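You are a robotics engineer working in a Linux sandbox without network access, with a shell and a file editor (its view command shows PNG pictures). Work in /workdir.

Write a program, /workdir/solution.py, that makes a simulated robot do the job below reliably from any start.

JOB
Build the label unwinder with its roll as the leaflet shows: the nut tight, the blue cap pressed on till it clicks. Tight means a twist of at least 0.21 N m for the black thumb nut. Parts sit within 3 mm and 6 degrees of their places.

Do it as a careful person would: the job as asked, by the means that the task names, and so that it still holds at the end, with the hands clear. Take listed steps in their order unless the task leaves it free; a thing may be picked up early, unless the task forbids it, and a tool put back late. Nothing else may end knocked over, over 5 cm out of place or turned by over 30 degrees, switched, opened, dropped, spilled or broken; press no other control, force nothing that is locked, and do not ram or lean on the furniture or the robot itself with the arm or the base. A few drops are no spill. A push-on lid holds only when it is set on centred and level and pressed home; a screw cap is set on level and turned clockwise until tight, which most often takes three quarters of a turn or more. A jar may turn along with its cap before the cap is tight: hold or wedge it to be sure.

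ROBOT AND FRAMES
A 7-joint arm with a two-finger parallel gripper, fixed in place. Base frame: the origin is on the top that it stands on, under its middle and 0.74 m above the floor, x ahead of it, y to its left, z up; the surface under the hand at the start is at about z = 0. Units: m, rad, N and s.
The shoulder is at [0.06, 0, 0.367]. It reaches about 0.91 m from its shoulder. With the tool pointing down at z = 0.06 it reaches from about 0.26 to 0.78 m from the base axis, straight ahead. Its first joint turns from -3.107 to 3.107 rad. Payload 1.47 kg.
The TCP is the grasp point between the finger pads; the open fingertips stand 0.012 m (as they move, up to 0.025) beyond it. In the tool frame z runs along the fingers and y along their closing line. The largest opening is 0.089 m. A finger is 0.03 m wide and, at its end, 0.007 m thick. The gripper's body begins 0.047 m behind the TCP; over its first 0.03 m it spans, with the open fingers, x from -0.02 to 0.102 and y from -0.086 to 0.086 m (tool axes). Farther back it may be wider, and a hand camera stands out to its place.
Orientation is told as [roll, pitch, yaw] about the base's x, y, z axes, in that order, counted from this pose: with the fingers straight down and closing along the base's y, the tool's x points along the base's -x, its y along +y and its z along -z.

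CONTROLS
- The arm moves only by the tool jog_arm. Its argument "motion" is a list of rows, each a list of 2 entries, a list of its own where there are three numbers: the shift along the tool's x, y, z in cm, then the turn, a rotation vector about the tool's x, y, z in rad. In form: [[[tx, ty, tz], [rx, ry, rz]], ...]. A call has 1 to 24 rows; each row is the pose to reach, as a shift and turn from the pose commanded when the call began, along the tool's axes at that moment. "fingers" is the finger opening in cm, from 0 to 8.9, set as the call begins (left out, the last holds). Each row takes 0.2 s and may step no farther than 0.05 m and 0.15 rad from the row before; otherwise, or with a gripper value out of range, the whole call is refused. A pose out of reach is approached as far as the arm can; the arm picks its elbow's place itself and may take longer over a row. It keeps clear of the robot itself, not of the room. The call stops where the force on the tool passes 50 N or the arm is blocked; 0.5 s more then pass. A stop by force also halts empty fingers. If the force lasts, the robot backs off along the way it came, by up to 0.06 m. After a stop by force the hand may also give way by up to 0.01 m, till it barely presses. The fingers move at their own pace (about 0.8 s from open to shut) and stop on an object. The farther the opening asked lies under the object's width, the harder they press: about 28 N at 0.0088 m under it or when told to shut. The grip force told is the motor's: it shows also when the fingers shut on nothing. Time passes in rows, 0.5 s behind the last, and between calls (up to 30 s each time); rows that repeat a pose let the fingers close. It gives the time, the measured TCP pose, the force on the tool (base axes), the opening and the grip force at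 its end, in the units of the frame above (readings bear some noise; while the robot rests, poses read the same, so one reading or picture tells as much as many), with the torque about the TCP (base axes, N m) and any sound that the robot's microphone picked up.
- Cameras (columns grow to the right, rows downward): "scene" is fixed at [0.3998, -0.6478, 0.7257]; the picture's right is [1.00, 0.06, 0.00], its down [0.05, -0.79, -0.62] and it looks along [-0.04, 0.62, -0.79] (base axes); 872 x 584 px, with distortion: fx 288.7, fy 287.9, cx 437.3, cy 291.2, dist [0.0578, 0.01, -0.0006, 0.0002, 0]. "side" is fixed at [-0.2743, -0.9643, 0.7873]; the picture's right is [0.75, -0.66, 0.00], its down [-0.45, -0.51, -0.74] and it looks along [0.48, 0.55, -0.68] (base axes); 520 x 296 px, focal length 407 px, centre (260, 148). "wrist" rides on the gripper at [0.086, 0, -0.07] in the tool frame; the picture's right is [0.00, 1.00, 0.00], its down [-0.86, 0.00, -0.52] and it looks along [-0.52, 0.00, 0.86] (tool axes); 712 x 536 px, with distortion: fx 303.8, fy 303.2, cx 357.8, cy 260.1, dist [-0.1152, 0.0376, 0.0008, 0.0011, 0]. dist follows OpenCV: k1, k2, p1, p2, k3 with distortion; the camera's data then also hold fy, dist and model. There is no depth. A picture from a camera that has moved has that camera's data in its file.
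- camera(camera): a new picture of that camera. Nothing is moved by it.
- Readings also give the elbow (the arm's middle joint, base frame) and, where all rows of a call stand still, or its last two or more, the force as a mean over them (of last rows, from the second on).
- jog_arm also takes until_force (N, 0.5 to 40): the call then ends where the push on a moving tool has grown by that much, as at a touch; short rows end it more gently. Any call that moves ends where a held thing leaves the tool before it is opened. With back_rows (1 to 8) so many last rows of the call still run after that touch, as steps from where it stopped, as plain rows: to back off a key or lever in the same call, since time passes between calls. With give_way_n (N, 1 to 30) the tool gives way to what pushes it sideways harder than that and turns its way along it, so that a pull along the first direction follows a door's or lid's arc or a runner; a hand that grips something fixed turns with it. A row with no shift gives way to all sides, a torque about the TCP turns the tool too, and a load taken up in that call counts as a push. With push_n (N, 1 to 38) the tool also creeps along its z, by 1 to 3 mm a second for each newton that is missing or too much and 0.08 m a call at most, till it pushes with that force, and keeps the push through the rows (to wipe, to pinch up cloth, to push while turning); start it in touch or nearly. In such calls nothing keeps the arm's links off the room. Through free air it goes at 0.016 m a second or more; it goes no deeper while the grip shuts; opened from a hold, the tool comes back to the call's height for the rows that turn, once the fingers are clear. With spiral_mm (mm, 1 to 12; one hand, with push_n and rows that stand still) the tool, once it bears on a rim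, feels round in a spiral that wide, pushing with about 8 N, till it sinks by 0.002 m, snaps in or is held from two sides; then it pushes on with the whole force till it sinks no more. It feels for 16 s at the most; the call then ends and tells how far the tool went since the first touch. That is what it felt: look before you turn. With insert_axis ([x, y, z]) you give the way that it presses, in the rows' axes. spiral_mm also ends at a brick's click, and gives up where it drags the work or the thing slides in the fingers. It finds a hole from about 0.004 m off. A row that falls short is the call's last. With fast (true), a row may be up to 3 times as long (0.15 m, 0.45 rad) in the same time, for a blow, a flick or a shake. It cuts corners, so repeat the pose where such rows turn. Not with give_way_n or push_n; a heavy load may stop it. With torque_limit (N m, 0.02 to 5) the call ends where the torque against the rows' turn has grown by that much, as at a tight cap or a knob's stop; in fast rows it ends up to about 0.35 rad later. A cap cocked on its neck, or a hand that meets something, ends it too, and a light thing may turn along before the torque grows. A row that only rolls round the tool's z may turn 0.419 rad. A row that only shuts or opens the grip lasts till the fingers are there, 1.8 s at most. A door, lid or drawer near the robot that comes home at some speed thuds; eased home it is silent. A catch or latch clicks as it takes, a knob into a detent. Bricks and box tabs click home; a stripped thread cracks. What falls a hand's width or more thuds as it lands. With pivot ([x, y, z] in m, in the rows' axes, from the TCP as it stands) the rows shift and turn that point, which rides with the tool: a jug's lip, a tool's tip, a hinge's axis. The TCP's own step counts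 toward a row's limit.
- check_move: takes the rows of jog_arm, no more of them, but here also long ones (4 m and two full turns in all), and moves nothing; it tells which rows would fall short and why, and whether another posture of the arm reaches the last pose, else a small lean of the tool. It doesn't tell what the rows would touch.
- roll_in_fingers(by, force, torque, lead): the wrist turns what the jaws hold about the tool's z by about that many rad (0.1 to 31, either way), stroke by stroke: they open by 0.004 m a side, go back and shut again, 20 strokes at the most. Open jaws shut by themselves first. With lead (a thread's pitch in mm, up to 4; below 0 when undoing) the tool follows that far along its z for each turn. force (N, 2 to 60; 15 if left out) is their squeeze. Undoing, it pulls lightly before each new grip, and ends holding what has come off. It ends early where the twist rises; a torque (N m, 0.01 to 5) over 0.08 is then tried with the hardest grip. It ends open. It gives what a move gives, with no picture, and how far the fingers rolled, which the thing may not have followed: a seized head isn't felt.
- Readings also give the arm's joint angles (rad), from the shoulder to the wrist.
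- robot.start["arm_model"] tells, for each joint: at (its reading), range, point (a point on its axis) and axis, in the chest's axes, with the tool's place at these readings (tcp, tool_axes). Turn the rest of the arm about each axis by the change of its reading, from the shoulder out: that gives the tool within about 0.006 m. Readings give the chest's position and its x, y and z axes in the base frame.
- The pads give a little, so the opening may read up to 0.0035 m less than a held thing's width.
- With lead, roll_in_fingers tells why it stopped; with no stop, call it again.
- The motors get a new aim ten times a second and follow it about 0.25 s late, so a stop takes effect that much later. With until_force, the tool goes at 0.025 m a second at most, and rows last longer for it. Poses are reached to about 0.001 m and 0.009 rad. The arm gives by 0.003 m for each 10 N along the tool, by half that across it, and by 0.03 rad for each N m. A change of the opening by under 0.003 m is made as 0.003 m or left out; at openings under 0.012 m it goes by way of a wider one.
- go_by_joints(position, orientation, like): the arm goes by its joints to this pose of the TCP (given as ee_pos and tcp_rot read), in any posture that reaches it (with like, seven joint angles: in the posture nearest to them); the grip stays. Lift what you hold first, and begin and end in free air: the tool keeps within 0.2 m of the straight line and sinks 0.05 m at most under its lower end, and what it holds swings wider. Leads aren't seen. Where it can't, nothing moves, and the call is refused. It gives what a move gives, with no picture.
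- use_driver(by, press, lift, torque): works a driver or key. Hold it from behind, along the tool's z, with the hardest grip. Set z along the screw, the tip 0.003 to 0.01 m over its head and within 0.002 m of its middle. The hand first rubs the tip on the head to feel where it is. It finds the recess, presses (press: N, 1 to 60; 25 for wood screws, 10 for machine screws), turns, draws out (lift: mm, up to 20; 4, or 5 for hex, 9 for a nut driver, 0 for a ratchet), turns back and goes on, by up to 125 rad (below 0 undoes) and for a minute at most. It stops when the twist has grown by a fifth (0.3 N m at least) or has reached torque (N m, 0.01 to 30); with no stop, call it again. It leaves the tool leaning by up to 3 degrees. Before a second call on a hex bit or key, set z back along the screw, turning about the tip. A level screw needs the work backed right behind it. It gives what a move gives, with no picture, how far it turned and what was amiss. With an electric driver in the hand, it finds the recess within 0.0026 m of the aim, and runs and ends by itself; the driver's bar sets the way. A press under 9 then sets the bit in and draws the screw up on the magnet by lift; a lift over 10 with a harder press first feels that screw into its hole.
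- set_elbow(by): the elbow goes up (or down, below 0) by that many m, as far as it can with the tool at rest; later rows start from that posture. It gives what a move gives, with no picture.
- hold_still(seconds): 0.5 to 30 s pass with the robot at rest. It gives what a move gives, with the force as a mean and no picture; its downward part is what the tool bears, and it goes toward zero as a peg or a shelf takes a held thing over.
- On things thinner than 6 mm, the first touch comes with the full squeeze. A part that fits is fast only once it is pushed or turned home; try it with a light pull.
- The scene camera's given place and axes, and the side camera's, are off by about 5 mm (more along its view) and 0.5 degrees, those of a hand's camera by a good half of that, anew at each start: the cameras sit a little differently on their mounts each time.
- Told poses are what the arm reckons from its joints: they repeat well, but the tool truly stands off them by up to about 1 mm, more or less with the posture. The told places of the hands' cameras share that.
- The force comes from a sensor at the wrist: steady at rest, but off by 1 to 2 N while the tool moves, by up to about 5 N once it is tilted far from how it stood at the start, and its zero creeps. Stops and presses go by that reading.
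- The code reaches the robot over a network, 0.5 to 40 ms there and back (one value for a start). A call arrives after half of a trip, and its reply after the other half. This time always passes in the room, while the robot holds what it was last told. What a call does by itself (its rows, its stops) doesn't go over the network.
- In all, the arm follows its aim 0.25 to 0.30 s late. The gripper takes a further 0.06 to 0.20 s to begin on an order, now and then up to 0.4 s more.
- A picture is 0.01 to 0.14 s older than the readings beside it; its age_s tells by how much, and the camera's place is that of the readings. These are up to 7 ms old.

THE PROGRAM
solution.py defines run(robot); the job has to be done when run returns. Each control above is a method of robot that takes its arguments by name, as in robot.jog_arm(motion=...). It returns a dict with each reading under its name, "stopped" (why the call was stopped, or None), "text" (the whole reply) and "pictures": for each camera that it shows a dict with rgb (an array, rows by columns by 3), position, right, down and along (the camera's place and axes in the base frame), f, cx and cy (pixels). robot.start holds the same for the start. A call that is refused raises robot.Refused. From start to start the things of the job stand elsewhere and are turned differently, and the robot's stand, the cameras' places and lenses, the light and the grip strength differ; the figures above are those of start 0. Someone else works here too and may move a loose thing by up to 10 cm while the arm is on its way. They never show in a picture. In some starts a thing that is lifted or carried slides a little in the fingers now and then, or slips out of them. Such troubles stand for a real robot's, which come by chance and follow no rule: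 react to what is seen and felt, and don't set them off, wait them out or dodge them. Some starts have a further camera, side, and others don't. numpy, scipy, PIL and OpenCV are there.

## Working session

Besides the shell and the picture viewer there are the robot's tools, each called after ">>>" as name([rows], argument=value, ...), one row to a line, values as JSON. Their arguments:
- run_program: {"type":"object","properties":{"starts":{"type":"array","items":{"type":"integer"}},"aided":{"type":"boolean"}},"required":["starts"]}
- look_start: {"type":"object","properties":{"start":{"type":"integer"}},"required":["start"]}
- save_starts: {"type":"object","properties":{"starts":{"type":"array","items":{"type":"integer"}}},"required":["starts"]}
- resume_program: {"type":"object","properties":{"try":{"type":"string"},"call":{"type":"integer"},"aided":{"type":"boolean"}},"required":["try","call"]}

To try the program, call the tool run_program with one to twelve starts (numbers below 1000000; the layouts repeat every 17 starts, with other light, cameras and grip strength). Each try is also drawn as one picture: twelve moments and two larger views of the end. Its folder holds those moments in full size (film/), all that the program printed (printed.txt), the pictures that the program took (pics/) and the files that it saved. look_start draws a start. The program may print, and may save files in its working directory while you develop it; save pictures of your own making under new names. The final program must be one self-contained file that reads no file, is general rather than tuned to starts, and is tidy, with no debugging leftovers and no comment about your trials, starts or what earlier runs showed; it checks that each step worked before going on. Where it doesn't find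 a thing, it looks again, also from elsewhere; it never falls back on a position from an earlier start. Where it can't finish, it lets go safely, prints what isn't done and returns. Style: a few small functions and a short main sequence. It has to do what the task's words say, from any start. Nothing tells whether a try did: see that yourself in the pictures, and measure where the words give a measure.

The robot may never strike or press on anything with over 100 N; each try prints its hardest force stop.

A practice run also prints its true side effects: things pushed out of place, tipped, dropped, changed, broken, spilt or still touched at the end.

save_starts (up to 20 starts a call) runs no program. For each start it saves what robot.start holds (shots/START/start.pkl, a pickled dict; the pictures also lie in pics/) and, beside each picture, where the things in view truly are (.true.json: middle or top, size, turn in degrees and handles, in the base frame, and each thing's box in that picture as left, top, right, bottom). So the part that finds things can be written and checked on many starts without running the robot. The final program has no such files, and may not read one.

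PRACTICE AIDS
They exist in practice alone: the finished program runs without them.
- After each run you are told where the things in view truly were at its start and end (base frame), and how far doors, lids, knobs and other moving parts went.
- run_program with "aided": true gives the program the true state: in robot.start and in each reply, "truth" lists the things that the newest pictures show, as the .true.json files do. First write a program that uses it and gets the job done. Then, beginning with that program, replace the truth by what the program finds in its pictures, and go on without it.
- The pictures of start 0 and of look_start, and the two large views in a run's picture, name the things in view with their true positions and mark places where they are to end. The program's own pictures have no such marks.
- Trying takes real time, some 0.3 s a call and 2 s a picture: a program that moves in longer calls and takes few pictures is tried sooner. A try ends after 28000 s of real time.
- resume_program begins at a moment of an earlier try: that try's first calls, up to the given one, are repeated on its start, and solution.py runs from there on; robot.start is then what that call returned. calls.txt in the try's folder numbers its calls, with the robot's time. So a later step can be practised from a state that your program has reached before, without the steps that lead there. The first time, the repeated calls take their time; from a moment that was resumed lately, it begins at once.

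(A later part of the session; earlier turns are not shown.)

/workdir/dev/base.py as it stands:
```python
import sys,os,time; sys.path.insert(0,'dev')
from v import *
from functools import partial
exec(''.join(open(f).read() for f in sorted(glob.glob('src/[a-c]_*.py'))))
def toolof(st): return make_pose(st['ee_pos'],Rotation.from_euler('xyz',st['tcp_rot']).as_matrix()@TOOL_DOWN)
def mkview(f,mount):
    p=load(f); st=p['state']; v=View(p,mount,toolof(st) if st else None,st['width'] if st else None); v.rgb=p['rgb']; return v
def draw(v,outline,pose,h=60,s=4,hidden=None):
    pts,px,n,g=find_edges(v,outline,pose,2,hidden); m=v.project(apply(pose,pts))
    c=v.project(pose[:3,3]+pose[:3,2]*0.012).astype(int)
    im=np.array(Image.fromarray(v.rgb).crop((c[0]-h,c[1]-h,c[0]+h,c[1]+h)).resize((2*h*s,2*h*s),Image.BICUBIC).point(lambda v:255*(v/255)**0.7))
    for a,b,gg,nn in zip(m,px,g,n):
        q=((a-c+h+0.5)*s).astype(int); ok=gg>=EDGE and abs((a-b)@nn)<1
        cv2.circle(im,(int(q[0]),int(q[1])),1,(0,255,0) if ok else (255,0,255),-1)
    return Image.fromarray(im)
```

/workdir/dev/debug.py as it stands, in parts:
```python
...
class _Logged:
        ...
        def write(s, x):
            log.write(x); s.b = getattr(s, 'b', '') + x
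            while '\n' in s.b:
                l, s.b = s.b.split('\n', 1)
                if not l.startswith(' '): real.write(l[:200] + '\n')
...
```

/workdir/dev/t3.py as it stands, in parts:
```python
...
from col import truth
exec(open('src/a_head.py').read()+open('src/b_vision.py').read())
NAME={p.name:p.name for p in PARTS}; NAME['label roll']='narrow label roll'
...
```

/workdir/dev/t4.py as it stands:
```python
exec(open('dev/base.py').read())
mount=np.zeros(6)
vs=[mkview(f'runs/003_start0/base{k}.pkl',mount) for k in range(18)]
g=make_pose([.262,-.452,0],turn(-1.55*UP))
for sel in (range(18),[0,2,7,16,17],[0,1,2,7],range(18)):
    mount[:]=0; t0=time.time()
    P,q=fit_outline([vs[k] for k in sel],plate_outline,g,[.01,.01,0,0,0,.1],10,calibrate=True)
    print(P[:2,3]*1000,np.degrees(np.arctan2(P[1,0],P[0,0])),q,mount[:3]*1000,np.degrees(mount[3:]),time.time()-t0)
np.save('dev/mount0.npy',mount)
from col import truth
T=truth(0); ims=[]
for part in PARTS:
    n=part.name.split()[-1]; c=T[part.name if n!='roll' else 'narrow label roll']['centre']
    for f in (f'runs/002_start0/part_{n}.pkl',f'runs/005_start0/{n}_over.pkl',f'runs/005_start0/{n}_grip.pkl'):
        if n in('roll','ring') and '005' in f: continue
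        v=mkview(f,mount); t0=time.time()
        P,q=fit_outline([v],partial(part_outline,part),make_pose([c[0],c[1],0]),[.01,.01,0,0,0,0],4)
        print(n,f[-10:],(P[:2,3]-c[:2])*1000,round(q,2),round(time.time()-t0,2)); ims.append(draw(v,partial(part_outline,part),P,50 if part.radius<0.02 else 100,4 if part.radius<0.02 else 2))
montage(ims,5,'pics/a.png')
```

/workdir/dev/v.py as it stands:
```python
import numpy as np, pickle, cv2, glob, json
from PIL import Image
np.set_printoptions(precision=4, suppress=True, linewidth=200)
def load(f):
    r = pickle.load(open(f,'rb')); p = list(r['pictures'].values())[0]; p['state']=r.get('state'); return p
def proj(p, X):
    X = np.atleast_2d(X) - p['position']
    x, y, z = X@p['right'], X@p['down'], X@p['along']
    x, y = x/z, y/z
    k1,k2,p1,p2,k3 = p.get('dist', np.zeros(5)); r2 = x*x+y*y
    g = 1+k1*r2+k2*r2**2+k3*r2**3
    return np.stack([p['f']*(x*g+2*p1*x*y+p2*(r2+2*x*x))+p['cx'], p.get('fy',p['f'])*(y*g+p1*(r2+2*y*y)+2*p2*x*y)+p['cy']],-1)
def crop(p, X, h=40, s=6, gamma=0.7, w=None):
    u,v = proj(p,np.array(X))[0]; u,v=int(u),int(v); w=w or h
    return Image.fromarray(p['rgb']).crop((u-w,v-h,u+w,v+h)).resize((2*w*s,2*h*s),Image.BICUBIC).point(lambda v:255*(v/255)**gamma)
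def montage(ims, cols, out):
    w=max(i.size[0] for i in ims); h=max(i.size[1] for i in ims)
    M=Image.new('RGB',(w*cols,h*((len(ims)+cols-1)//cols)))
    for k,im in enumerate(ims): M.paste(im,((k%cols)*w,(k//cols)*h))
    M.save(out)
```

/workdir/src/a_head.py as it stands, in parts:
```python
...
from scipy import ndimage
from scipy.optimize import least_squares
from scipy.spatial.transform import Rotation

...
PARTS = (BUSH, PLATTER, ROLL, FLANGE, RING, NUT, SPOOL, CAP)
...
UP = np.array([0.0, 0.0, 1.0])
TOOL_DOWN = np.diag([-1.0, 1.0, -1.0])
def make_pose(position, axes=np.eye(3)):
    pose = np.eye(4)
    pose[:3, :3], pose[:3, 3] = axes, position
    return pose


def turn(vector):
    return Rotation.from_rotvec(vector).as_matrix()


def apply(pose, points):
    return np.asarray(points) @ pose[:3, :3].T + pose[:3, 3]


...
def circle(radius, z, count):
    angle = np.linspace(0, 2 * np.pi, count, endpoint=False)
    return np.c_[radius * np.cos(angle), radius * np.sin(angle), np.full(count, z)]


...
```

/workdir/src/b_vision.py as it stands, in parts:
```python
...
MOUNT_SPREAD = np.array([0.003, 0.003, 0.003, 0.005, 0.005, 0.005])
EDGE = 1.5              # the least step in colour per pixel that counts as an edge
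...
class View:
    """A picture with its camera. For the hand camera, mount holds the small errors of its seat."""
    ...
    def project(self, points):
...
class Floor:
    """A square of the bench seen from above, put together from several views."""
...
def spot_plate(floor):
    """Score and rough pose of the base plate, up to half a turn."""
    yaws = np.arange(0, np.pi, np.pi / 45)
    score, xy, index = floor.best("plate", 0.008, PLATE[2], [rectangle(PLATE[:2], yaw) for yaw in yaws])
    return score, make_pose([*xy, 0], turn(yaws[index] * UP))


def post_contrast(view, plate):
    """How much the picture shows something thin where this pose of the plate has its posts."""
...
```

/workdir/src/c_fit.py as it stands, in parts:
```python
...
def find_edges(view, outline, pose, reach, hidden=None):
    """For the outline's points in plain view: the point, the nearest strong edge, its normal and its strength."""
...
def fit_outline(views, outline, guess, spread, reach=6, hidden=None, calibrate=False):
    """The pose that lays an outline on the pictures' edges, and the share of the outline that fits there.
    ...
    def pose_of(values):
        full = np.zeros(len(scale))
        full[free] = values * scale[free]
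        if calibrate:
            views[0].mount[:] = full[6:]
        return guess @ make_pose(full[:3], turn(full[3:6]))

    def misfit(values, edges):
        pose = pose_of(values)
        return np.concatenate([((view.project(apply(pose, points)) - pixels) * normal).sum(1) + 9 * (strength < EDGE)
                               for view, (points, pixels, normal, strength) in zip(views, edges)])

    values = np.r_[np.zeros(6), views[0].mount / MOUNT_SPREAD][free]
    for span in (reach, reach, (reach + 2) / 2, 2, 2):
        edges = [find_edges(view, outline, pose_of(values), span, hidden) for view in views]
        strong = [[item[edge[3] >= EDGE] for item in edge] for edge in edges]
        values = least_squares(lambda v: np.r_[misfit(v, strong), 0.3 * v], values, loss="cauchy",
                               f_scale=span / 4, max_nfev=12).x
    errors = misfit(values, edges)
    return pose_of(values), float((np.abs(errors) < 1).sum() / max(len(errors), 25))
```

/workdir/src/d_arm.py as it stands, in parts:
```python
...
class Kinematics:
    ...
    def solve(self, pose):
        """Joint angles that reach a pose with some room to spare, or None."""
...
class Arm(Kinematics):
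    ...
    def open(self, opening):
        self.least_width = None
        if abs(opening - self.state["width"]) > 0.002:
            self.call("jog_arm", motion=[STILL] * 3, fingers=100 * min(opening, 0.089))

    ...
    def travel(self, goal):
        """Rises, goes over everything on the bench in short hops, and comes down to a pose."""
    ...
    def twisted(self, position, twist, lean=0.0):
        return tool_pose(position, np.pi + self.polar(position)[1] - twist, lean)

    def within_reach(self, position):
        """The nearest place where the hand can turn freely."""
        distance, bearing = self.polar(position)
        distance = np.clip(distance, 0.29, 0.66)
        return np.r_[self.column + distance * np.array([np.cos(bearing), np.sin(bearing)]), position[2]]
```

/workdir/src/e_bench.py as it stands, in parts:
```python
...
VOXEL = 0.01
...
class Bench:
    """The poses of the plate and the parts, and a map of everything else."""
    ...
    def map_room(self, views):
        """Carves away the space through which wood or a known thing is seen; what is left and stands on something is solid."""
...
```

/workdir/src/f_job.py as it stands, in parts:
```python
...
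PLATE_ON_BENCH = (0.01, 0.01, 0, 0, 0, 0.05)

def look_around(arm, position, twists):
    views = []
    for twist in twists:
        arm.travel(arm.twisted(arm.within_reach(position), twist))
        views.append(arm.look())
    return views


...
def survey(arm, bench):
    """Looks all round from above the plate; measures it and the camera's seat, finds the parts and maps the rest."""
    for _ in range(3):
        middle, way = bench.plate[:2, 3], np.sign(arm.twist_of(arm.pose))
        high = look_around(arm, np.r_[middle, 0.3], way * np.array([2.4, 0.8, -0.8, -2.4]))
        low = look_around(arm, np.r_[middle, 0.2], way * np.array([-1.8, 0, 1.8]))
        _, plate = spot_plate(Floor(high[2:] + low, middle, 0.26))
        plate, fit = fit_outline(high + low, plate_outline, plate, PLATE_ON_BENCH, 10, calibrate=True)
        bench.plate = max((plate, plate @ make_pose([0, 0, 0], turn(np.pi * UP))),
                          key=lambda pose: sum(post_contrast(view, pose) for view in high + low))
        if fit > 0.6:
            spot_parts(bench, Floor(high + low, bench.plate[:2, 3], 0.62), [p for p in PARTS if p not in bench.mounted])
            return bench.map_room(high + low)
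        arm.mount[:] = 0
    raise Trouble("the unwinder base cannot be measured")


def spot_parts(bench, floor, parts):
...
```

```bash
cd /workdir; cut -c1-250 runs/008_start0/log.txt
```

```text
 spot_plate 0.85 [ 259.1 -455.     0. ] tilt 0.0 yaw 92.0 (1.3s)
  #1 go_by {} t=2.6 p=[0.1446, -0.4693, 0.3469] r=[0.0, 0.0, -0.206] F=[-0.1, -0.2, 0.0] Tz=-0.02 w=0.0889 g=0.0 q=[0.1 2. ]  
  #2 go_by {} t=4.0 p=[0.2595, -0.455, 0.3002] r=[-0.002, 0.0, -0.412] F=[0.3, 0.0, 0.1] Tz=0.0 w=0.0889 g=0.0 q=[-0.   2.4]  
  #3 pic 1 wrist
  #4 go_by {} t=6.6 p=[0.2592, -0.4549, 0.2998] r=[0.0, 0.002, 1.181] F=[0.2, 0.0, -0.2] Tz=-0.01 w=0.0889 g=0.1 q=[0.  0.8]  
  #5 pic 2 wrist
  #6 go_by {} t=9.1 p=[0.2584, -0.4548, 0.2998] r=[0.005, 0.0, 2.781] F=[0.4, 0.1, 0.1] Tz=0.0 w=0.0889 g=0.1 q=[ 0.  -0.8]  
  #7 pic 3 wrist
  #8 go_by {} t=11.7 p=[0.2595, -0.4547, 0.2997] r=[0.001, -0.004, -1.897] F=[0.1, 0.1, 0.1] Tz=-0.01 w=0.0889 g=0.0 q=[ 0.1 -2.4]  
  #9 pic 4 wrist
  #10 go_by {} t=13.2 p=[0.2588, -0.4548, 0.1996] r=[0.0, -0.003, -2.501] F=[0.4, 0.1, -0.2] Tz=-0.01 w=0.0889 g=0.1 q=[ 0.  -1.8]  
  #11 pic 5 wrist
  #12 go_by {} t=16.0 p=[0.259, -0.4549, 0.1997] r=[0.0, -0.005, 1.979] F=[0.3, 0.1, -0.1] Tz=-0.01 w=0.0889 g=0.0 q=[-0.  0.]  
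  #13 pic 6 wrist
  #14 go_by {} t=18.8 p=[0.2592, -0.4549, 0.1998] r=[0.003, 0.0, 0.183] F=[0.0, -0.1, -0.1] Tz=-0.01 w=0.0889 g=0.1 q=[-0.   1.8]  
  #15 pic 7 wrist
 spot_plate 0.93 [ 260.1 -451.     0. ] tilt 0.0 yaw 92.0 (0.2s)
 fit_outline plate [ 258.9 -450.5    0. ] tilt 0.0 yaw 104.2 d=[-1.2  0.5  0. ] q=0.97 (0.3s)
 spot_part grey platter 0.88 [ 0.197 -0.218] (0.2s)
 spot_part orange flange 0.57 [ 0.083 -0.437] (0.3s)
 spot_part label roll 0.66 [ 0.389 -0.581] (0.2s)
 spot_part black thumb nut 0.90 [ 0.374 -0.335] (0.3s)
 spot_part red brake ring 0.79 [ 0.5   -0.641] (0.1s)
 spot_part guide spool 0.88 [ 0.215 -0.692] (0.1s)
 spot_part green bush 0.87 [ 0.443 -0.482] (0.1s)
 spot_part blue end cap 0.83 [ 0.392 -0.386] (0.1s)
  #16 go_by {} t=24.6 p=[0.4421, -0.4825, 0.201] r=[-0.003, 0.0, 0.443] F=[0.1, -0.2, -0.1] Tz=0.0 w=0.0889 g=0.0 q=[0.1 1.8]  
  #17 jog_a {'motion': 3, 'fingers': 4.0} t=27.1 p=[0.443, -0.4825, 0.2003] r=[-0.003, 0.0, 0.441] F=[0.4, 0.0, -0.1] Tz=0.0 w=0.0403 g=0.1 q=[0.1 1.8]  
  #18 pic 8 wrist
 spot_part green bush 0.88 [ 0.439 -0.528] (0.0s)
 fit_outline green bush [ 440.  -529.6    0. ] tilt 0.0 yaw 0.0 d=[ 1.1 -1.1  0. ] q=1.00 (0.0s)
  #19 go_by {} t=30.2 p=[0.4361, -0.5444, 0.2004] r=[-0.002, -0.199, 1.292] F=[-0.3, 0.0, -0.2] Tz=-0.02 w=0.0403 g=0.1 q=[-0.   0.8]  
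  #20 pic 9 wrist
 spot_part green bush 0.86 [ 0.436 -0.531] (0.0s)
 fit_outline green bush [ 434.1 -530.9    0. ] tilt 0.0 yaw 0.0 d=[-1.8 -0.4  0. ] q=0.93 (0.0s)
  #21 jog_a {'motion': 6} t=32.0 p=[0.4334, -0.532, 0.0619] r=[0.0, -0.2, 1.293] F=[0.4, 0.1, 0.5] Tz=0.0 w=0.0403 g=0.1 q=[-0.   0.7]  
  #22 pic 10 wrist
 spot_part green bush 0.87 [ 0.43  -0.529] (0.0s)
 fit_outline green bush [ 430.5 -528.3    0. ] tilt 0.0 yaw 0.0 d=[0.4 0.6 0. ] q=0.90 (0.0s)
  #23 jog_a {'motion': 6} t=34.9 p=[0.4287, -0.5447, 0.1997] r=[0.002, -0.201, 1.293] F=[0.3, 0.0, -0.2] Tz=-0.01 w=0.0403 g=0.2 q=[-0.   0.8]  
  #24 go_by {} t=35.9 p=[0.4154, -0.5519, 0.1997] r=[0.0, -0.349, 0.981] F=[0.4, 0.0, -0.1] Tz=0.0 w=0.0403 g=0.0 q=[-0.  1.]  
  #25 pic 11 wrist
 spot_part green bush 0.89 [ 0.438 -0.532] (0.0s)
 fit_outline green bush [ 437. -532.    0.] tilt 0.0 yaw 0.0 d=[-1.5  0.3  0. ] q=0.86 (0.0s)
  #26 jog_a {'motion': 6} t=37.9 p=[0.4342, -0.5359, 0.0619] r=[0.002, -0.349, 0.982] F=[0.3, 0.1, -0.3] Tz=-0.01 w=0.0403 g=0.2 q=[-0.   0.9]  
  #27 pic 12 wrist
 spot_part green bush 0.88 [ 0.43 -0.53] (0.0s)
 fit_outline green bush [ 430.7 -531.4    0. ] tilt 0.0 yaw 0.0 d=[ 0.7 -1.4  0. ] q=0.82 (0.0s)
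  #28 jog_a {'motion': 1} t=38.8 p=[0.4283, -0.5345, 0.0627] r=[0.0, -0.349, 0.982] F=[-0.3, 0.2, 0.2] Tz=-0.03 w=0.0403 g=0.0 q=[-0.   0.9]  
  #29 jog_a {'motion': 7, 'until_force': 8} t=40.7 p=[0.4314, -0.5303, 0.0305] r=[0.0, -0.349, 0.982] F=[0.1, 0.1, 0.0] Tz=-0.01 w=0.0403 g=0.0 q=[-0.   0.9]  
  #30 jog_a {'motion': 4, 'fingers': 1.4000000000000001} t=42.7 p=[0.4313, -0.5303, 0.0303] r=[-0.007, -0.354, 0.987] F=[0.3, 0.2, 0.0] Tz=-0.01 w=0.0231 g=22.6 q=[-0.   0.9]  
  #31 jog_a {'motion': 2} t=43.6 p=[0.4315, -0.5305, 0.0424] r=[-0.005, -0.354, 0.986] F=[0.2, -0.1, -0.5] Tz=-0.01 w=0.0231 g=23.3 q=[-0.   0.9]  
  #32 jog_a {'motion': 7} t=45.7 p=[0.4156, -0.5537, 0.1994] r=[0.002, -0.351, 0.983] F=[0.1, 0.2, -0.5] Tz=-0.03 w=0.0231 g=22.9 q=[-0.1  1. ]  
  #33 go_by {} t=47.4 p=[0.2859, -0.5633, 0.1993] r=[0.003, -0.356, 1.799] F=[0.3, 0.2, -0.4] Tz=-0.01 w=0.0231 g=23.0 q=[-0.   0.1]  
  #34 go_by {} t=49.0 p=[0.1566, -0.5731, 0.2006] r=[-0.007, -0.353, 2.602] F=[0.2, 0.1, -0.1] Tz=-0.01 w=0.0231 g=22.7 q=[-0.  -0.7]  
  #35 jog_a {'motion': 6} t=50.7 p=[0.1349, -0.5601, 0.0544] r=[-0.007, -0.353, 2.599] F=[0.0, -0.2, 0.2] Tz=-0.02 w=0.0231 g=23.0 q=[-0.  -0.6]  
  #36 jog_a {'motion': 14, 'until_force': 4} t=54.1 p=[0.1304, -0.5572, 0.0297] r=[-0.007, -0.353, 2.599] F=[0.6, 0.6, 2.6] Tz=0.0 w=0.0231 g=22.7 q=[-0.  -0.6]  
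  #37 jog_a {'motion': 3, 'fingers': 4.0} t=55.4 p=[0.1304, -0.5572, 0.0287] r=[-0.007, -0.353, 2.599] F=[0.2, 0.2, 0.5] Tz=0.0 w=0.0395 g=0.1 q=[-0.  -0.6]  
  #38 jog_a {'motion': 7} t=57.4 p=[0.1567, -0.5734, 0.1991] r=[-0.009, -0.354, 2.6] F=[-0.1, 0.3, -0.5] Tz=-0.01 w=0.0395 g=0.0 q=[-0.  -0.7]  
  #39 go_by {} t=58.7 p=[0.1321, -0.5574, 0.2004] r=[0.0, 0.0, 1.995] F=[0.4, 0.4, -0.1] Tz=0.0 w=0.0395 g=0.0 q=[-0.  -0.3]  
  #40 pic 13 wrist
 spot_part green bush 0.84 [ 0.128 -0.559] (0.0s)
 fit_outline green bush [ 127.8 -557.7    0. ] tilt 0.0 yaw 0.0 d=[0.2 1.  0. ] q=0.83 (0.0s)
  #41 jog_a {'motion': 6} t=60.7 p=[0.1272, -0.5578, 0.0611] r=[0.001, -0.002, 1.997] F=[0.4, 0.2, -0.1] Tz=0.0 w=0.0395 g=0.0 q=[-0.  -0.3]  
  #42 pic 14 wrist
 spot_part green bush 0.37 [ 0.13  -0.556] (0.0s)
 fit_outline green bush [ 127.2 -556.3    0. ] tilt 0.0 yaw 0.0 d=[-2.6 -0.6  0. ] q=0.98 (0.0s)
  #43 jog_a {'motion': 1} t=61.5 p=[0.127, -0.5566, 0.0615] r=[0.0, -0.002, 2.005] F=[0.0, 0.1, 0.0] Tz=0.0 w=0.0395 g=0.1 q=[-0.  -0.3]  
  #44 jog_a {'motion': 7, 'until_force': 8} t=63.4 p=[0.1281, -0.5563, 0.0272] r=[0.0, -0.002, 1.997] F=[0.1, 0.2, 0.0] Tz=-0.01 w=0.0395 g=0.1 q=[-0.  -0.3]  
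  #45 jog_a {'motion': 4, 'fingers': 1.4000000000000001} t=65.2 p=[0.1274, -0.5564, 0.0275] r=[0.002, 0.003, 1.997] F=[-0.1, 0.1, 0.4] Tz=-0.01 w=0.0231 g=24.8 q=[-0.  -0.3]  
  #46 jog_a {'motion': 3} t=66.3 p=[0.1272, -0.5564, 0.0394] r=[0.002, 0.003, 1.997] F=[0.1, 0.1, -0.2] Tz=-0.02 w=0.0231 g=24.6 q=[-0.  -0.3]  
  #47 jog_a {'motion': 7} t=68.5 p=[0.1272, -0.5563, 0.1999] r=[0.002, 0.002, 1.998] F=[0.6, 0.1, 0.0] Tz=-0.02 w=0.0231 g=25.0 q=[-0.1 -0.3]  
  #48 go_by {} t=71.2 p=[0.2503, -0.4168, 0.2006] r=[0.0, 0.002, 0.503] F=[0.3, -0.1, -0.1] Tz=0.0 w=0.0231 g=25.0 q=[-0.1  1.5]  
  #49 jog_a {'motion': 2} t=72.2 p=[0.25, -0.4164, 0.1615] r=[0.005, 0.002, 0.494] F=[0.2, 0.0, 0.3] Tz=0.0 w=0.0231 g=24.8 q=[0.  1.5]  
  #50 pic 15 wrist
 fit_outline green bush [ 250.2 -417.3  134.2] tilt 0.7 yaw 28.3 d=[ 0.1 -1.1  0.2] q=0.97 (0.0s)
 fit_outline green bush [ 250.2 -417.3  134.2] tilt 0.7 yaw 28.3 d=[ 0.1 -1.1  3.2] q=0.96 (0.0s)
 fit_outline green bush [ 257.7 -411.   118.1] tilt 15.4 yaw 28.3 d=[ 7.6  5.2 -9.9] q=0.42 (0.0s)
 fit_outline plate [ 259.2 -449.5    0. ] tilt 0.0 yaw -75.8 d=[0.3 0.9 0. ] q=0.54 (0.0s)
  #51 jog_a {'motion': 2} t=73.3 p=[0.2495, -0.416, 0.2006] r=[0.005, 0.002, 0.494] F=[0.1, 0.0, -0.4] Tz=-0.01 w=0.0231 g=24.9 q=[0.  1.5]  
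  #52 go_by {} t=75.0 p=[0.2585, -0.451, 0.3005] r=[0.0, -0.002, -0.412] F=[0.2, 0.0, 0.0] Tz=0.0 w=0.0231 g=24.3 q=[-0.1  2.4]  
  #53 pic 16 wrist
  #54 go_by {} t=77.6 p=[0.2587, -0.4505, 0.2996] r=[-0.002, -0.002, 1.189] F=[-0.1, -0.1, -0.3] Tz=0.0 w=0.0231 g=25.0 q=[-0.   0.8]  
  #55 pic 17 wrist
  #56 go_by {} t=80.2 p=[0.2588, -0.4504, 0.2998] r=[0.0, 0.002, 2.786] F=[0.3, -0.1, -0.2] Tz=-0.01 w=0.0231 g=25.0 q=[-0.  -0.8]  
  #57 pic 18 wrist
  #58 go_by {} t=82.0 p=[0.259, -0.4504, 0.2996] r=[0.002, 0.002, -2.747] F=[0.1, 0.0, -0.1] Tz=-0.01 w=0.0136 g=0.1 q=[-0.  -1.6] the held thing left the tool; the commanded pose is now the measured one ['heard: thud', 'stopped: the held thing left 
Not done: the fingers hold nothing
```

```bash
cd /workdir; python3 - <<'E'
s=open('src/c_fit.py').read()
a=s.index('    def misfit(values')
s=s[:a]+'''    def misfit(values, edges):
        pose = pose_of(values)
        return np.concatenate([((view.project(apply(pose, points)) - pixels) * normal).sum(1)
                               for view, (points, pixels, normal, _) in zip(views, edges)])

    values = np.r_[np.zeros(6), views[0].mount / MOUNT_SPREAD][free]
    for span in (reach, reach, (reach + 2) / 2, 2, 2):
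        edges = [find_edges(view, outline, pose_of(values), span, hidden) for view in views]
        strong = np.concatenate([strength >= EDGE for *_, strength in edges])
        errors = misfit(values, edges)
        slopes = np.transpose([(misfit(values + step, edges) - errors) / 0.01 for step in 0.01 * np.eye(len(values))])
        change = np.zeros(len(values))
        for tolerance in (span, span / 2, span / 4, span / 4):
            weights = strong / (1 + ((errors + slopes @ change) / tolerance) ** 2) * 150 * len(views) / max(len(errors), 25)
            change = -np.linalg.solve(slopes.T * weights @ slopes + np.eye(len(values)), slopes.T * weights @ errors + values)
        values = values + change
    fitting = strong & (np.abs(misfit(values, edges)) < 1)
    return pose_of(values), float(fitting.sum() / max(len(fitting), 25))
'''
open('src/c_fit.py','w').write(s)
s=open('src/a_head.py').read().replace("from scipy.optimize import least_squares\n","")
open('src/a_head.py','w').write(s)
s=open('src/f_job.py').read()
s=s.replace('''def look_around(arm, position, twists):
    views = []
    for twist in twists:
        arm.travel(arm.twisted(arm.within_reach(position), twist))
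''','''def look_around(arm, middle, twists, aside=0.0):
    views = []
    for twist in twists:
        position = middle + aside * arm.twisted(middle, twist)[:3, 1]
        arm.travel(arm.twisted(arm.within_reach(position), twist))
''').replace("way * np.array([2.4, 0.8, -0.8, -2.4]))","way * np.array([2.4, 0.8, -0.8, -2.4]), 0.08)")
open('src/f_job.py','w').write(s)
E
python3 dev/t4.py | head -12; ./mk
```

```text
[ 261.1941 -451.0025] -89.83971804475901 0.8468619246861925 [0.6733 0.6384 1.4744] [-0.2293 -0.0915  0.0057] 0.1868743896484375
[ 260.9446 -450.7439] -89.90162840575671 0.9764705882352941 [1.6302 0.9152 0.6896] [-0.0488 -0.2862  0.0433] 0.05150341987609863
[ 260.9335 -450.637 ] -89.80425026453179 0.9819376026272578 [0.8797 1.4484 0.8957] [ 0.0393 -0.0604 -0.0288] 0.0406038761138916
[ 261.1941 -451.0025] -89.83971804475901 0.8468619246861925 [0.6733 0.6384 1.4744] [-0.2293 -0.0915  0.0057] 0.18065309524536133
bush t_bush.pkl [-0.3663 -0.133 ] 0.9 0.01
bush h_over.pkl [ 0.2419 -1.0254] 0.95 0.01
bush h_grip.pkl [-0.7131 -0.5904] 0.94 0.01
platter latter.pkl [ 1.7827 -1.7489] 0.91 0.01
platter r_over.pkl [ 1.0082 -2.7114] 0.98 0.01
platter r_grip.pkl [0.8342 0.0393] 0.77 0.01
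roll t_roll.pkl [ 0.3108 -0.6442] 0.99 0.01
flange flange.pkl [ 0.1826 -0.8588] 0.97 0.02
1026 solution.py
```

>>> run_program(starts=[0], aided=true)

```text
start 0: the program ran to its end; ended at 87 s after 61 calls; force stops 0; side effects: none; picture: runs/009_start0/film.png
truly, at the start (base frame, m): unwinder base middle [0.26, -0.45, 0.055], turned -90.0 degrees; green bush middle [0.429, -0.527, 0.006], turned -171.0 degrees; grey platter middle [0.256, -0.212, 0.014], turned 70.0 degrees; narrow label roll middle [0.354, -0.608, 0.02], turned -87.0 degrees; orange flange middle [0.094, -0.392, 0.013], turned -77.0 degrees; red brake ring middle [0.448, -0.693, 0.005], turned 156.0 degrees; guide spool middle [0.158, -0.675, 0.026], turned -83.0 degrees; black thumb nut middle [0.402, -0.366, 0.015], turned 85.0 degrees; blue end cap middle [0.404, -0.421, 0.009], turned 110.0 degrees
truly, at the end (base frame, m): unwinder base middle [0.26, -0.45, 0.055], turned -90.0 degrees; green bush middle [0.26, -0.415, 0.02], turned 40.0 degrees; grey platter middle [0.263, -0.252, 0.014], turned 52.0 degrees; narrow label roll middle [0.354, -0.608, 0.02], turned -87.0 degrees; orange flange middle [0.094, -0.392, 0.013], turned -77.0 degrees; red brake ring middle [0.448, -0.693, 0.005], turned 156.0 degrees; guide spool middle [0.158, -0.675, 0.026], turned -83.0 degrees; black thumb nut middle [0.402, -0.366, 0.015], turned 85.0 degrees; blue end cap middle [0.404, -0.421, 0.009], turned 110.0 degrees; green bottle middle [0.27, -0.11, 0.044], turned 35.0 degrees; pink bottle middle [0.2, -0.11, 0.044], turned -40.0 degrees; orange bottle middle [0.27, -0.04, 0.044], turned 10.0 degrees; green bottle middle [0.2, -0.04, 0.044], turned -65.0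 degrees; purple bottle middle [0.34, -0.04, 0.044], turned 85.0 degrees; purple bottle middle [0.27, 0.03, 0.044], turned -15.0 degrees; orange bottle middle [0.2, 0.03, 0.044], turned -90.0 degrees
green bush foot at 0.013866922035379092 seat 0.014
Not done: the fingers hold nothing
```

```bash
cd /workdir; cat > lg <<'E'
#!/bin/bash
# compact log view: lg RUN [from-call] [to-call]
f=$(ls -d /workdir/runs/$1* | head -1)/log.txt
awk -v a=${2:-0} -v b=${3:-99999} '/^  #/{n=substr($1,2)+0} n>=a&&n<=b' $f | sed -E "s/'motion'/m/; s/jog_a //; s/ Tz=-?0\.0[0-9]?//; s/ q=\[[^]]*\]//; s/, /,/g; s/  +/ /g; s/\([0-9.]+s\)//; s/'//g; s/fit_outline/fit/; s/tilt 0.0 //; s/([0-9]\.[0-9]{4})[0-9]+/\1/g" | cut -c1-${W:-220}
E
chmod +x lg; ./lg 009 14
```

```text
 #14 go_by {} t=18.7 p=[0.2592,-0.4549,0.1999] r=[0.0,-0.002,0.185] F=[-0.1,0.2,-0.1] w=0.0889 g=0.0 
 #15 pic 7 wrist
 spot_plate 0.92 [ 260.1 -451. 0. ] yaw 92.0 
 fit plate [ 260.4 -450.8 0. ] yaw 90.0 d=[0.3 0.2 0. ] q=0.98 
 spot_part grey platter 0.87 [ 0.258 -0.21 ] 
 spot_part orange flange 0.49 [ 0.096 -0.393] 
 spot_part label roll 0.71 [ 0.354 -0.609] 
 spot_part black thumb nut 0.90 [ 0.402 -0.369] 
 spot_part red brake ring 0.80 [ 0.447 -0.693] 
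 spot_part guide spool 0.90 [ 0.159 -0.675] 
 spot_part green bush 0.88 [ 0.429 -0.528] 
 spot_part blue end cap 0.82 [ 0.405 -0.423] 
 #16 go_by {} t=23.6 p=[0.3838,-0.5316,0.2001] r=[0.0,-0.499,0.087] F=[0.0,0.0,0.0] w=0.0889 g=0.0 
 #17 {m: 3,fingers: 4.0} t=25.4 p=[0.3842,-0.5313,0.1999] r=[0.0,-0.501,0.082] F=[0.1,0.1,-0.1] w=0.0403 g=0.0 
 #18 pic 8 wrist
 spot_part green bush 0.85 [ 0.428 -0.529] 
 fit green bush [ 429.4 -528. 0. ] yaw 0.0 d=[1. 0.8 0. ] q=0.93 
 #19 {m: 6} t=27.3 p=[0.4185,-0.5289,0.0617] r=[0.0,-0.499,0.082] F=[0.2,-0.1,-0.2] w=0.0403 g=0.1 
 #20 pic 9 wrist
 spot_part green bush 0.87 [ 0.428 -0.529] 
 fit green bush [ 429.5 -528.1 0. ] yaw 0.0 d=[1. 0.8 0. ] q=0.96 
 #21 {m: 1} t=28.1 p=[0.4183,-0.529,0.062] r=[0.0,-0.501,0.082] F=[0.2,-0.2,-0.3] w=0.0403 g=0.1 
 #22 {m: 1} t=28.9 p=[0.4194,-0.5289,0.062] r=[0.0,-0.501,0.082] F=[0.1,-0.1,0.0] w=0.0403 g=0.1 
 #23 {m: 1} t=29.6 p=[0.4181,-0.529,0.0617] r=[0.0,-0.501,0.082] F=[0.2,0.0,0.0] w=0.0403 g=0.0 
 #24 {m: 7,until_force: 8} t=31.6 p=[0.4274,-0.5285,0.031] r=[0.0,-0.501,0.082] F=[0.4,0.0,0.1] w=0.0403 g=0.1 
 #25 {m: 4,fingers: 1.4000} t=33.3 p=[0.4275,-0.5287,0.031] r=[0.0,-0.501,0.082] F=[0.4,0.1,0.0] w=0.0241 g=23.7 
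 #26 {m: 2} t=34.2 p=[0.4272,-0.5294,0.0429] r=[0.0,-0.499,0.082] F=[0.3,0.1,-0.5] w=0.0241 g=23.6 
 #27 {m: 7} t=36.3 p=[0.387,-0.531,0.2001] r=[0.0,-0.499,0.082] F=[0.2,-0.1,-0.5] w=0.0241 g=24.3 
 #28 go_by {} t=38.0 p=[0.2644,-0.5519,0.1997] r=[0.002,-0.499,1.183] F=[0.2,0.3,-0.2] w=0.0241 g=23.8 
 #29 go_by {} t=39.9 p=[0.1437,-0.5734,0.2008] r=[0.002,-0.499,2.274] F=[0.2,0.3,-0.1] w=0.0241 g=23.9 
 #30 {m: 6} t=41.6 p=[0.1193,-0.5446,0.0557] r=[0.002,-0.501,2.262] F=[0.1,-0.1,0.1] w=0.0241 g=24.1 
 #31 {m: 14,until_force: 4} t=45.4 p=[0.1154,-0.5406,0.0307] r=[0.0,-0.503,2.272] F=[0.2,-0.1,0.7] w=0.0241 g=23.7 stopped in row 14: the force on the tool changed by as much as was asked; the commanded po 
 #32 {m: 3,fingers: 4.0} t=46.9 p=[0.1154,-0.5406,0.0307] r=[0.0,-0.503,2.272] F=[0.0,-0.2,0.2] w=0.0399 g=0.1 
 #33 {m: 7} t=49.0 p=[0.1441,-0.5736,0.2003] r=[0.0,-0.501,2.272] F=[0.3,0.0,0.1] w=0.0399 g=0.1 
 #34 go_by {} t=50.9 p=[0.114,-0.5388,0.1998] r=[-0.002,0.002,1.368] F=[0.1,-0.1,0.0] w=0.0399 g=0.1 
 #35 pic 10 wrist
 spot_part green bush 0.86 [ 0.113 -0.54 ] 
 fit green bush [ 113.7 -540.7 0. ] yaw 0.0 d=[ 0.6 -0.6 0. ] q=0.93 
 #36 {m: 6} t=52.7 p=[0.1136,-0.5408,0.0619] r=[-0.002,0.0,1.37] F=[0.3,0.2,0.4] w=0.0399 g=0.0 
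 #37 pic 11 wrist
 spot_part green bush 0.87 [ 0.113 -0.542] 
 fit green bush [ 113.9 -540.6 0. ] yaw 0.0 d=[1.2 1.1 0. ] q=0.91 
 #38 {m: 1} t=53.5 p=[0.1135,-0.5403,0.062] r=[-0.002,0.002,1.37] F=[0.3,0.3,0.1] w=0.0399 g=0.0 
 #39 {m: 7,until_force: 8} t=55.4 p=[0.114,-0.5413,0.0276] r=[0.009,-0.005,1.37] F=[0.1,0.1,0.4] w=0.0399 g=0.0 
 #40 {m: 4,fingers: 1.4000} t=57.2 p=[0.114,-0.5404,0.0273] r=[0.009,-0.005,1.379] F=[0.1,0.3,0.4] w=0.0241 g=24.9 
 #41 {m: 2} t=58.1 p=[0.1139,-0.5398,0.0395] r=[0.009,-0.005,1.379] F=[0.3,0.1,-0.2] w=0.0241 g=24.9 
 #42 {m: 7} t=60.1 p=[0.114,-0.5401,0.2] r=[0.009,-0.005,1.379] F=[0.1,0.1,0.0] w=0.0241 g=25.0 
 #43 go_by {} t=62.1 p=[0.2605,-0.4147,0.2007] r=[0.011,-0.007,2.916] F=[0.4,0.3,-0.1] w=0.0241 g=24.8 
 #44 {m: 2} t=63.0 p=[0.2603,-0.4162,0.1616] r=[0.01,-0.007,2.923] F=[0.3,-0.1,0.2] w=0.0241 g=24.8 
 #45 pic 12 wrist
 fit green bush [ 259.4 -417.1 134.4] tilt 0.5 yaw 167.5 d=[-1. -0.6 0.1] q=1.00 
 fit green bush [ 259.3 -417.1 134.3] tilt 0.5 yaw 167.5 d=[-1.1 -0.6 3. ] q=1.00 
 fit green bush [ 261.5 -416.4 127.9] tilt 1.2 yaw 167.5 d=[ 1.1 0.1 -0.4] q=0.26 
 fit plate [ 260.2 -450.8 0. ] yaw -90.0 d=[-0.2 0. 0. ] q=1.00 
 #46 {m: 2} t=64.1 p=[0.2608,-0.4144,0.1423] r=[0.007,0.002,2.923] F=[0.2,0.2,0.1] w=0.0241 g=24.5 
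 #47 {m: 9,until_force: 6} t=66.4 p=[0.2609,-0.4146,0.1301] r=[0.007,0.002,2.923] F=[0.1,-0.1,0.3] w=0.0241 g=25.1 
 #48 {m: 18,until_force: 6} t=70.5 p=[0.2612,-0.415,0.0687] r=[0.005,0.009,2.923] F=[-0.2,0.1,-0.1] w=0.0241 g=25.3 
 #49 {m: 3,fingers: 4.0} t=72.1 p=[0.2612,-0.415,0.0687] r=[0.005,0.009,2.923] F=[0.2,0.2,0.1] w=0.0399 g=0.1 
 #50 {m: 6} t=73.8 p=[0.2608,-0.4144,0.1994] r=[0.005,0.01,2.923] F=[0.4,0.1,-0.1] w=0.0399 g=0.1 
 #51 pic 13 wrist
 fit plate [ 260.2 -451. 0. ] yaw -90.0 d=[-0.1 -0.2 0. ] q=1.00 
 fit green bush [ 260.1 -415.6 13.9] yaw -90.0 d=[-0.1 0.4 -0.1] q=0.78 
green bush foot at 0.0138 seat 0.014
 #52 go_by {} t=76.6 p=[0.2651,-0.2521,0.1998] r=[-0.002,-0.499,1.726] F=[0.2,0.1,0.2] w=0.0399 g=0.0 
 #53 pic 14 wrist
 spot_part grey platter 0.89 [ 0.257 -0.211] 
 fit grey platter [ 256.9 -211.4 0. ] yaw 0.0 d=[-0.6 -0.6 0. ] q=0.96 
 #54 {m: 6} t=78.4 p=[0.2584,-0.2227,0.0772] r=[0.0,-0.504,1.726] F=[0.1,-0.2,0.1] w=0.0399 g=0.0 
 #55 pic 15 wrist
 spot_part grey platter 0.75 [ 0.256 -0.209] 
 fit grey platter [ 256.6 -211.2 0. ] yaw 0.0 d=[ 0.7 -1.8 0. ] q=0.57 
 #56 {m: 1} t=79.2 p=[0.2583,-0.2234,0.0773] r=[0.0,-0.494,1.735] F=[0.1,0.0,0.0] w=0.0399 g=0.0 
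 #57 {m: 1} t=80.0 p=[0.2584,-0.2231,0.0773] r=[0.0,-0.503,1.726] F=[0.3,0.1,0.2] w=0.0399 g=0.1 
 #58 {m: 8,until_force: 8} t=82.1 p=[0.2572,-0.2135,0.0418] r=[0.0,-0.503,1.726] F=[0.5,0.1,0.0] w=0.0399 g=0.0 
 #59 {m: 4,fingers: 1.4000} t=83.8 p=[0.2571,-0.2134,0.0418] r=[-0.002,-0.503,1.726] F=[0.4,0.1,-0.1] w=0.0241 g=26.9 
 #60 {m: 2} t=84.8 p=[0.2574,-0.2138,0.0542] r=[-0.002,-0.501,1.726] F=[0.4,0.0,-0.1] w=0.0241 g=26.5 
 #61 {m: 7} t=86.8 p=[0.2631,-0.2503,0.2007] r=[-0.002,-0.501,1.728] F=[0.3,0.2,-0.1] w=0.014 g=0.0 stopped in row 7: the held thing left the tool; the commanded pose is now the measured one [heard: thud]
Not done: the fingers hold nothing
```

```bash
cd /workdir; cat > dev/base.py <<'E'
import sys,os,time,re; sys.path.insert(0,'dev')
from v import *
exec(''.join(open(f).read() for f in sorted(glob.glob('src/[a-z]_*.py'))))
NAME={p.name.split()[-1]:p for p in PARTS}
def toolof(st): return make_pose(st['ee_pos'],Rotation.from_euler('xyz',st['tcp_rot']).as_matrix()@TOOL_DOWN)
def mkview(f,mount):
    p=load(f); st=p['state']; v=View(p,mount,toolof(st) if st else None,st['width'] if st else None); v.rgb=p['rgb']; return v
def rdir(run): return sorted(glob.glob(f'runs/{run}*'))[0]
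def rview(run,k,mount=None):
    d=rdir(run); s=pickle.load(open(f'{d}/st{k:03d}.pkl','rb'))
    fs=[f for f in sorted(glob.glob(f'{d}/pics/*.png'),key=lambda f:int(os.path.basename(f).split('_')[0])) if not os.path.basename(f).startswith('000')]
    p=dict(s['cam']); p['rgb']=np.array(Image.open(fs[k-1]).convert('RGB'))
    if mount is None: mount=np.load(f'{d}/mount.npy') if os.path.exists(f'{d}/mount.npy') else np.zeros(6)
    v=View(p,mount,toolof(s['state']),s['state']['width']) if s['name']=='wrist' else View(p); v.rgb=p['rgb']; v.truth=s.get('truth'); return v
def draw(v,outline,pose,h=60,s=4,hidden=None):
    pts,px,n,g=find_edges(v,outline,pose,2,hidden); m=v.project(apply(pose,pts))
    c=v.project(pose[:3,3]+pose[:3,2]*0.012).astype(int)
    im=np.array(Image.fromarray(v.rgb).crop((c[0]-h,c[1]-h,c[0]+h,c[1]+h)).resize((2*h*s,2*h*s),Image.BICUBIC).point(lambda v:255*(v/255)**0.7))
    for a,b,gg,nn in zip(m,px,g,n):
        q=((a-c+h+0.5)*s).astype(int); ok=gg>=EDGE and abs((a-b)@nn)<1
        cv2.circle(im,(int(q[0]),int(q[1])),1,(0,255,0) if ok else (255,0,255),-1)
    return Image.fromarray(im)
def maskim(v):
    im=np.zeros(v.image.shape,np.uint8)
    for k,col in (('wood',(120,90,50)),('light',(230,230,230)),('dark',(70,70,90)),('green',(0,200,0)),('red',(255,0,0)),('orange',(255,140,0)),('blue',(0,0,255))): im[v.masks[k]]=col
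    im[~v.masks['seen']]=(0.5*v.image[~v.masks['seen']]+[60,0,60]).astype(np.uint8); return Image.fromarray(im)
def resurvey(run,n=7):
    mount=np.zeros(6); vs=[rview(run,k,mount) for k in range(1,n+1)]; b=Bench()
    _,pl=spot_plate(Floor(vs[2:],vs[-1].tool[:2,3],0.26)); pl,fit=fit_outline(vs,plate_outline,pl,PLATE_ON_BENCH,10,calibrate=True)
    b.plate=max((pl,pl@make_pose([0,0,0],turn(np.pi*UP))),key=lambda pose:sum(post_contrast(v,pose) for v in vs))
    spot_parts(b,Floor(vs,b.plate[:2,3],0.62),PARTS); return vs,b
def mapim(b,s=4):
    solid=b.free<0; H=(solid*np.arange(1,solid.shape[2]+1)).max(2)/solid.shape[2]
    im=cv2.applyColorMap((H*255).astype(np.uint8),cv2.COLORMAP_TURBO)[...,::-1].copy(); im[H==0]=255
    im=cv2.resize(im,None,fx=s,fy=s,interpolation=cv2.INTER_NEAREST)
    px=lambda p:tuple(int(x) for x in (((p[:2]-b.corner[:2])/VOXEL+.5)*s)[::-1])
    for p,P in b.loose.items(): cv2.circle(im,px(P[:3,3]),int(p.radius/VOXEL*s),(0,0,0),1)
    cv2.polylines(im,[np.array([px(apply(b.plate,[x*.1,y*.06,0])) for x,y in ((1,1),(1,-1),(-1,-1),(-1,1))])],True,(0,0,0))
    cv2.circle(im,px(np.array([.06,0])),8,(255,0,255),2)
    return Image.fromarray(im)
E
cat >> dev/debug.py <<'E'
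_survey = survey
def survey(arm, bench):
    try: return _survey(arm, bench)
    finally: np.save('mount.npy', arm.mount); print(' mount', arm.mount[:3]*1000, np.degrees(arm.mount[3:]))
E
cat > dev/t7.py <<'E'
exec(open('dev/base.py').read())
vs,b=resurvey('009'); t0=time.time(); b.map_room(vs); print(time.time()-t0)
montage([Image.fromarray(v.rgb).resize((480,360)) for v in vs[:4]]+[maskim(v).resize((480,360)) for v in vs[:4]]+[mapim(b)],4,'pics/a.png')
E
python3 dev/t7.py
```

```text
0.33295369148254395
```

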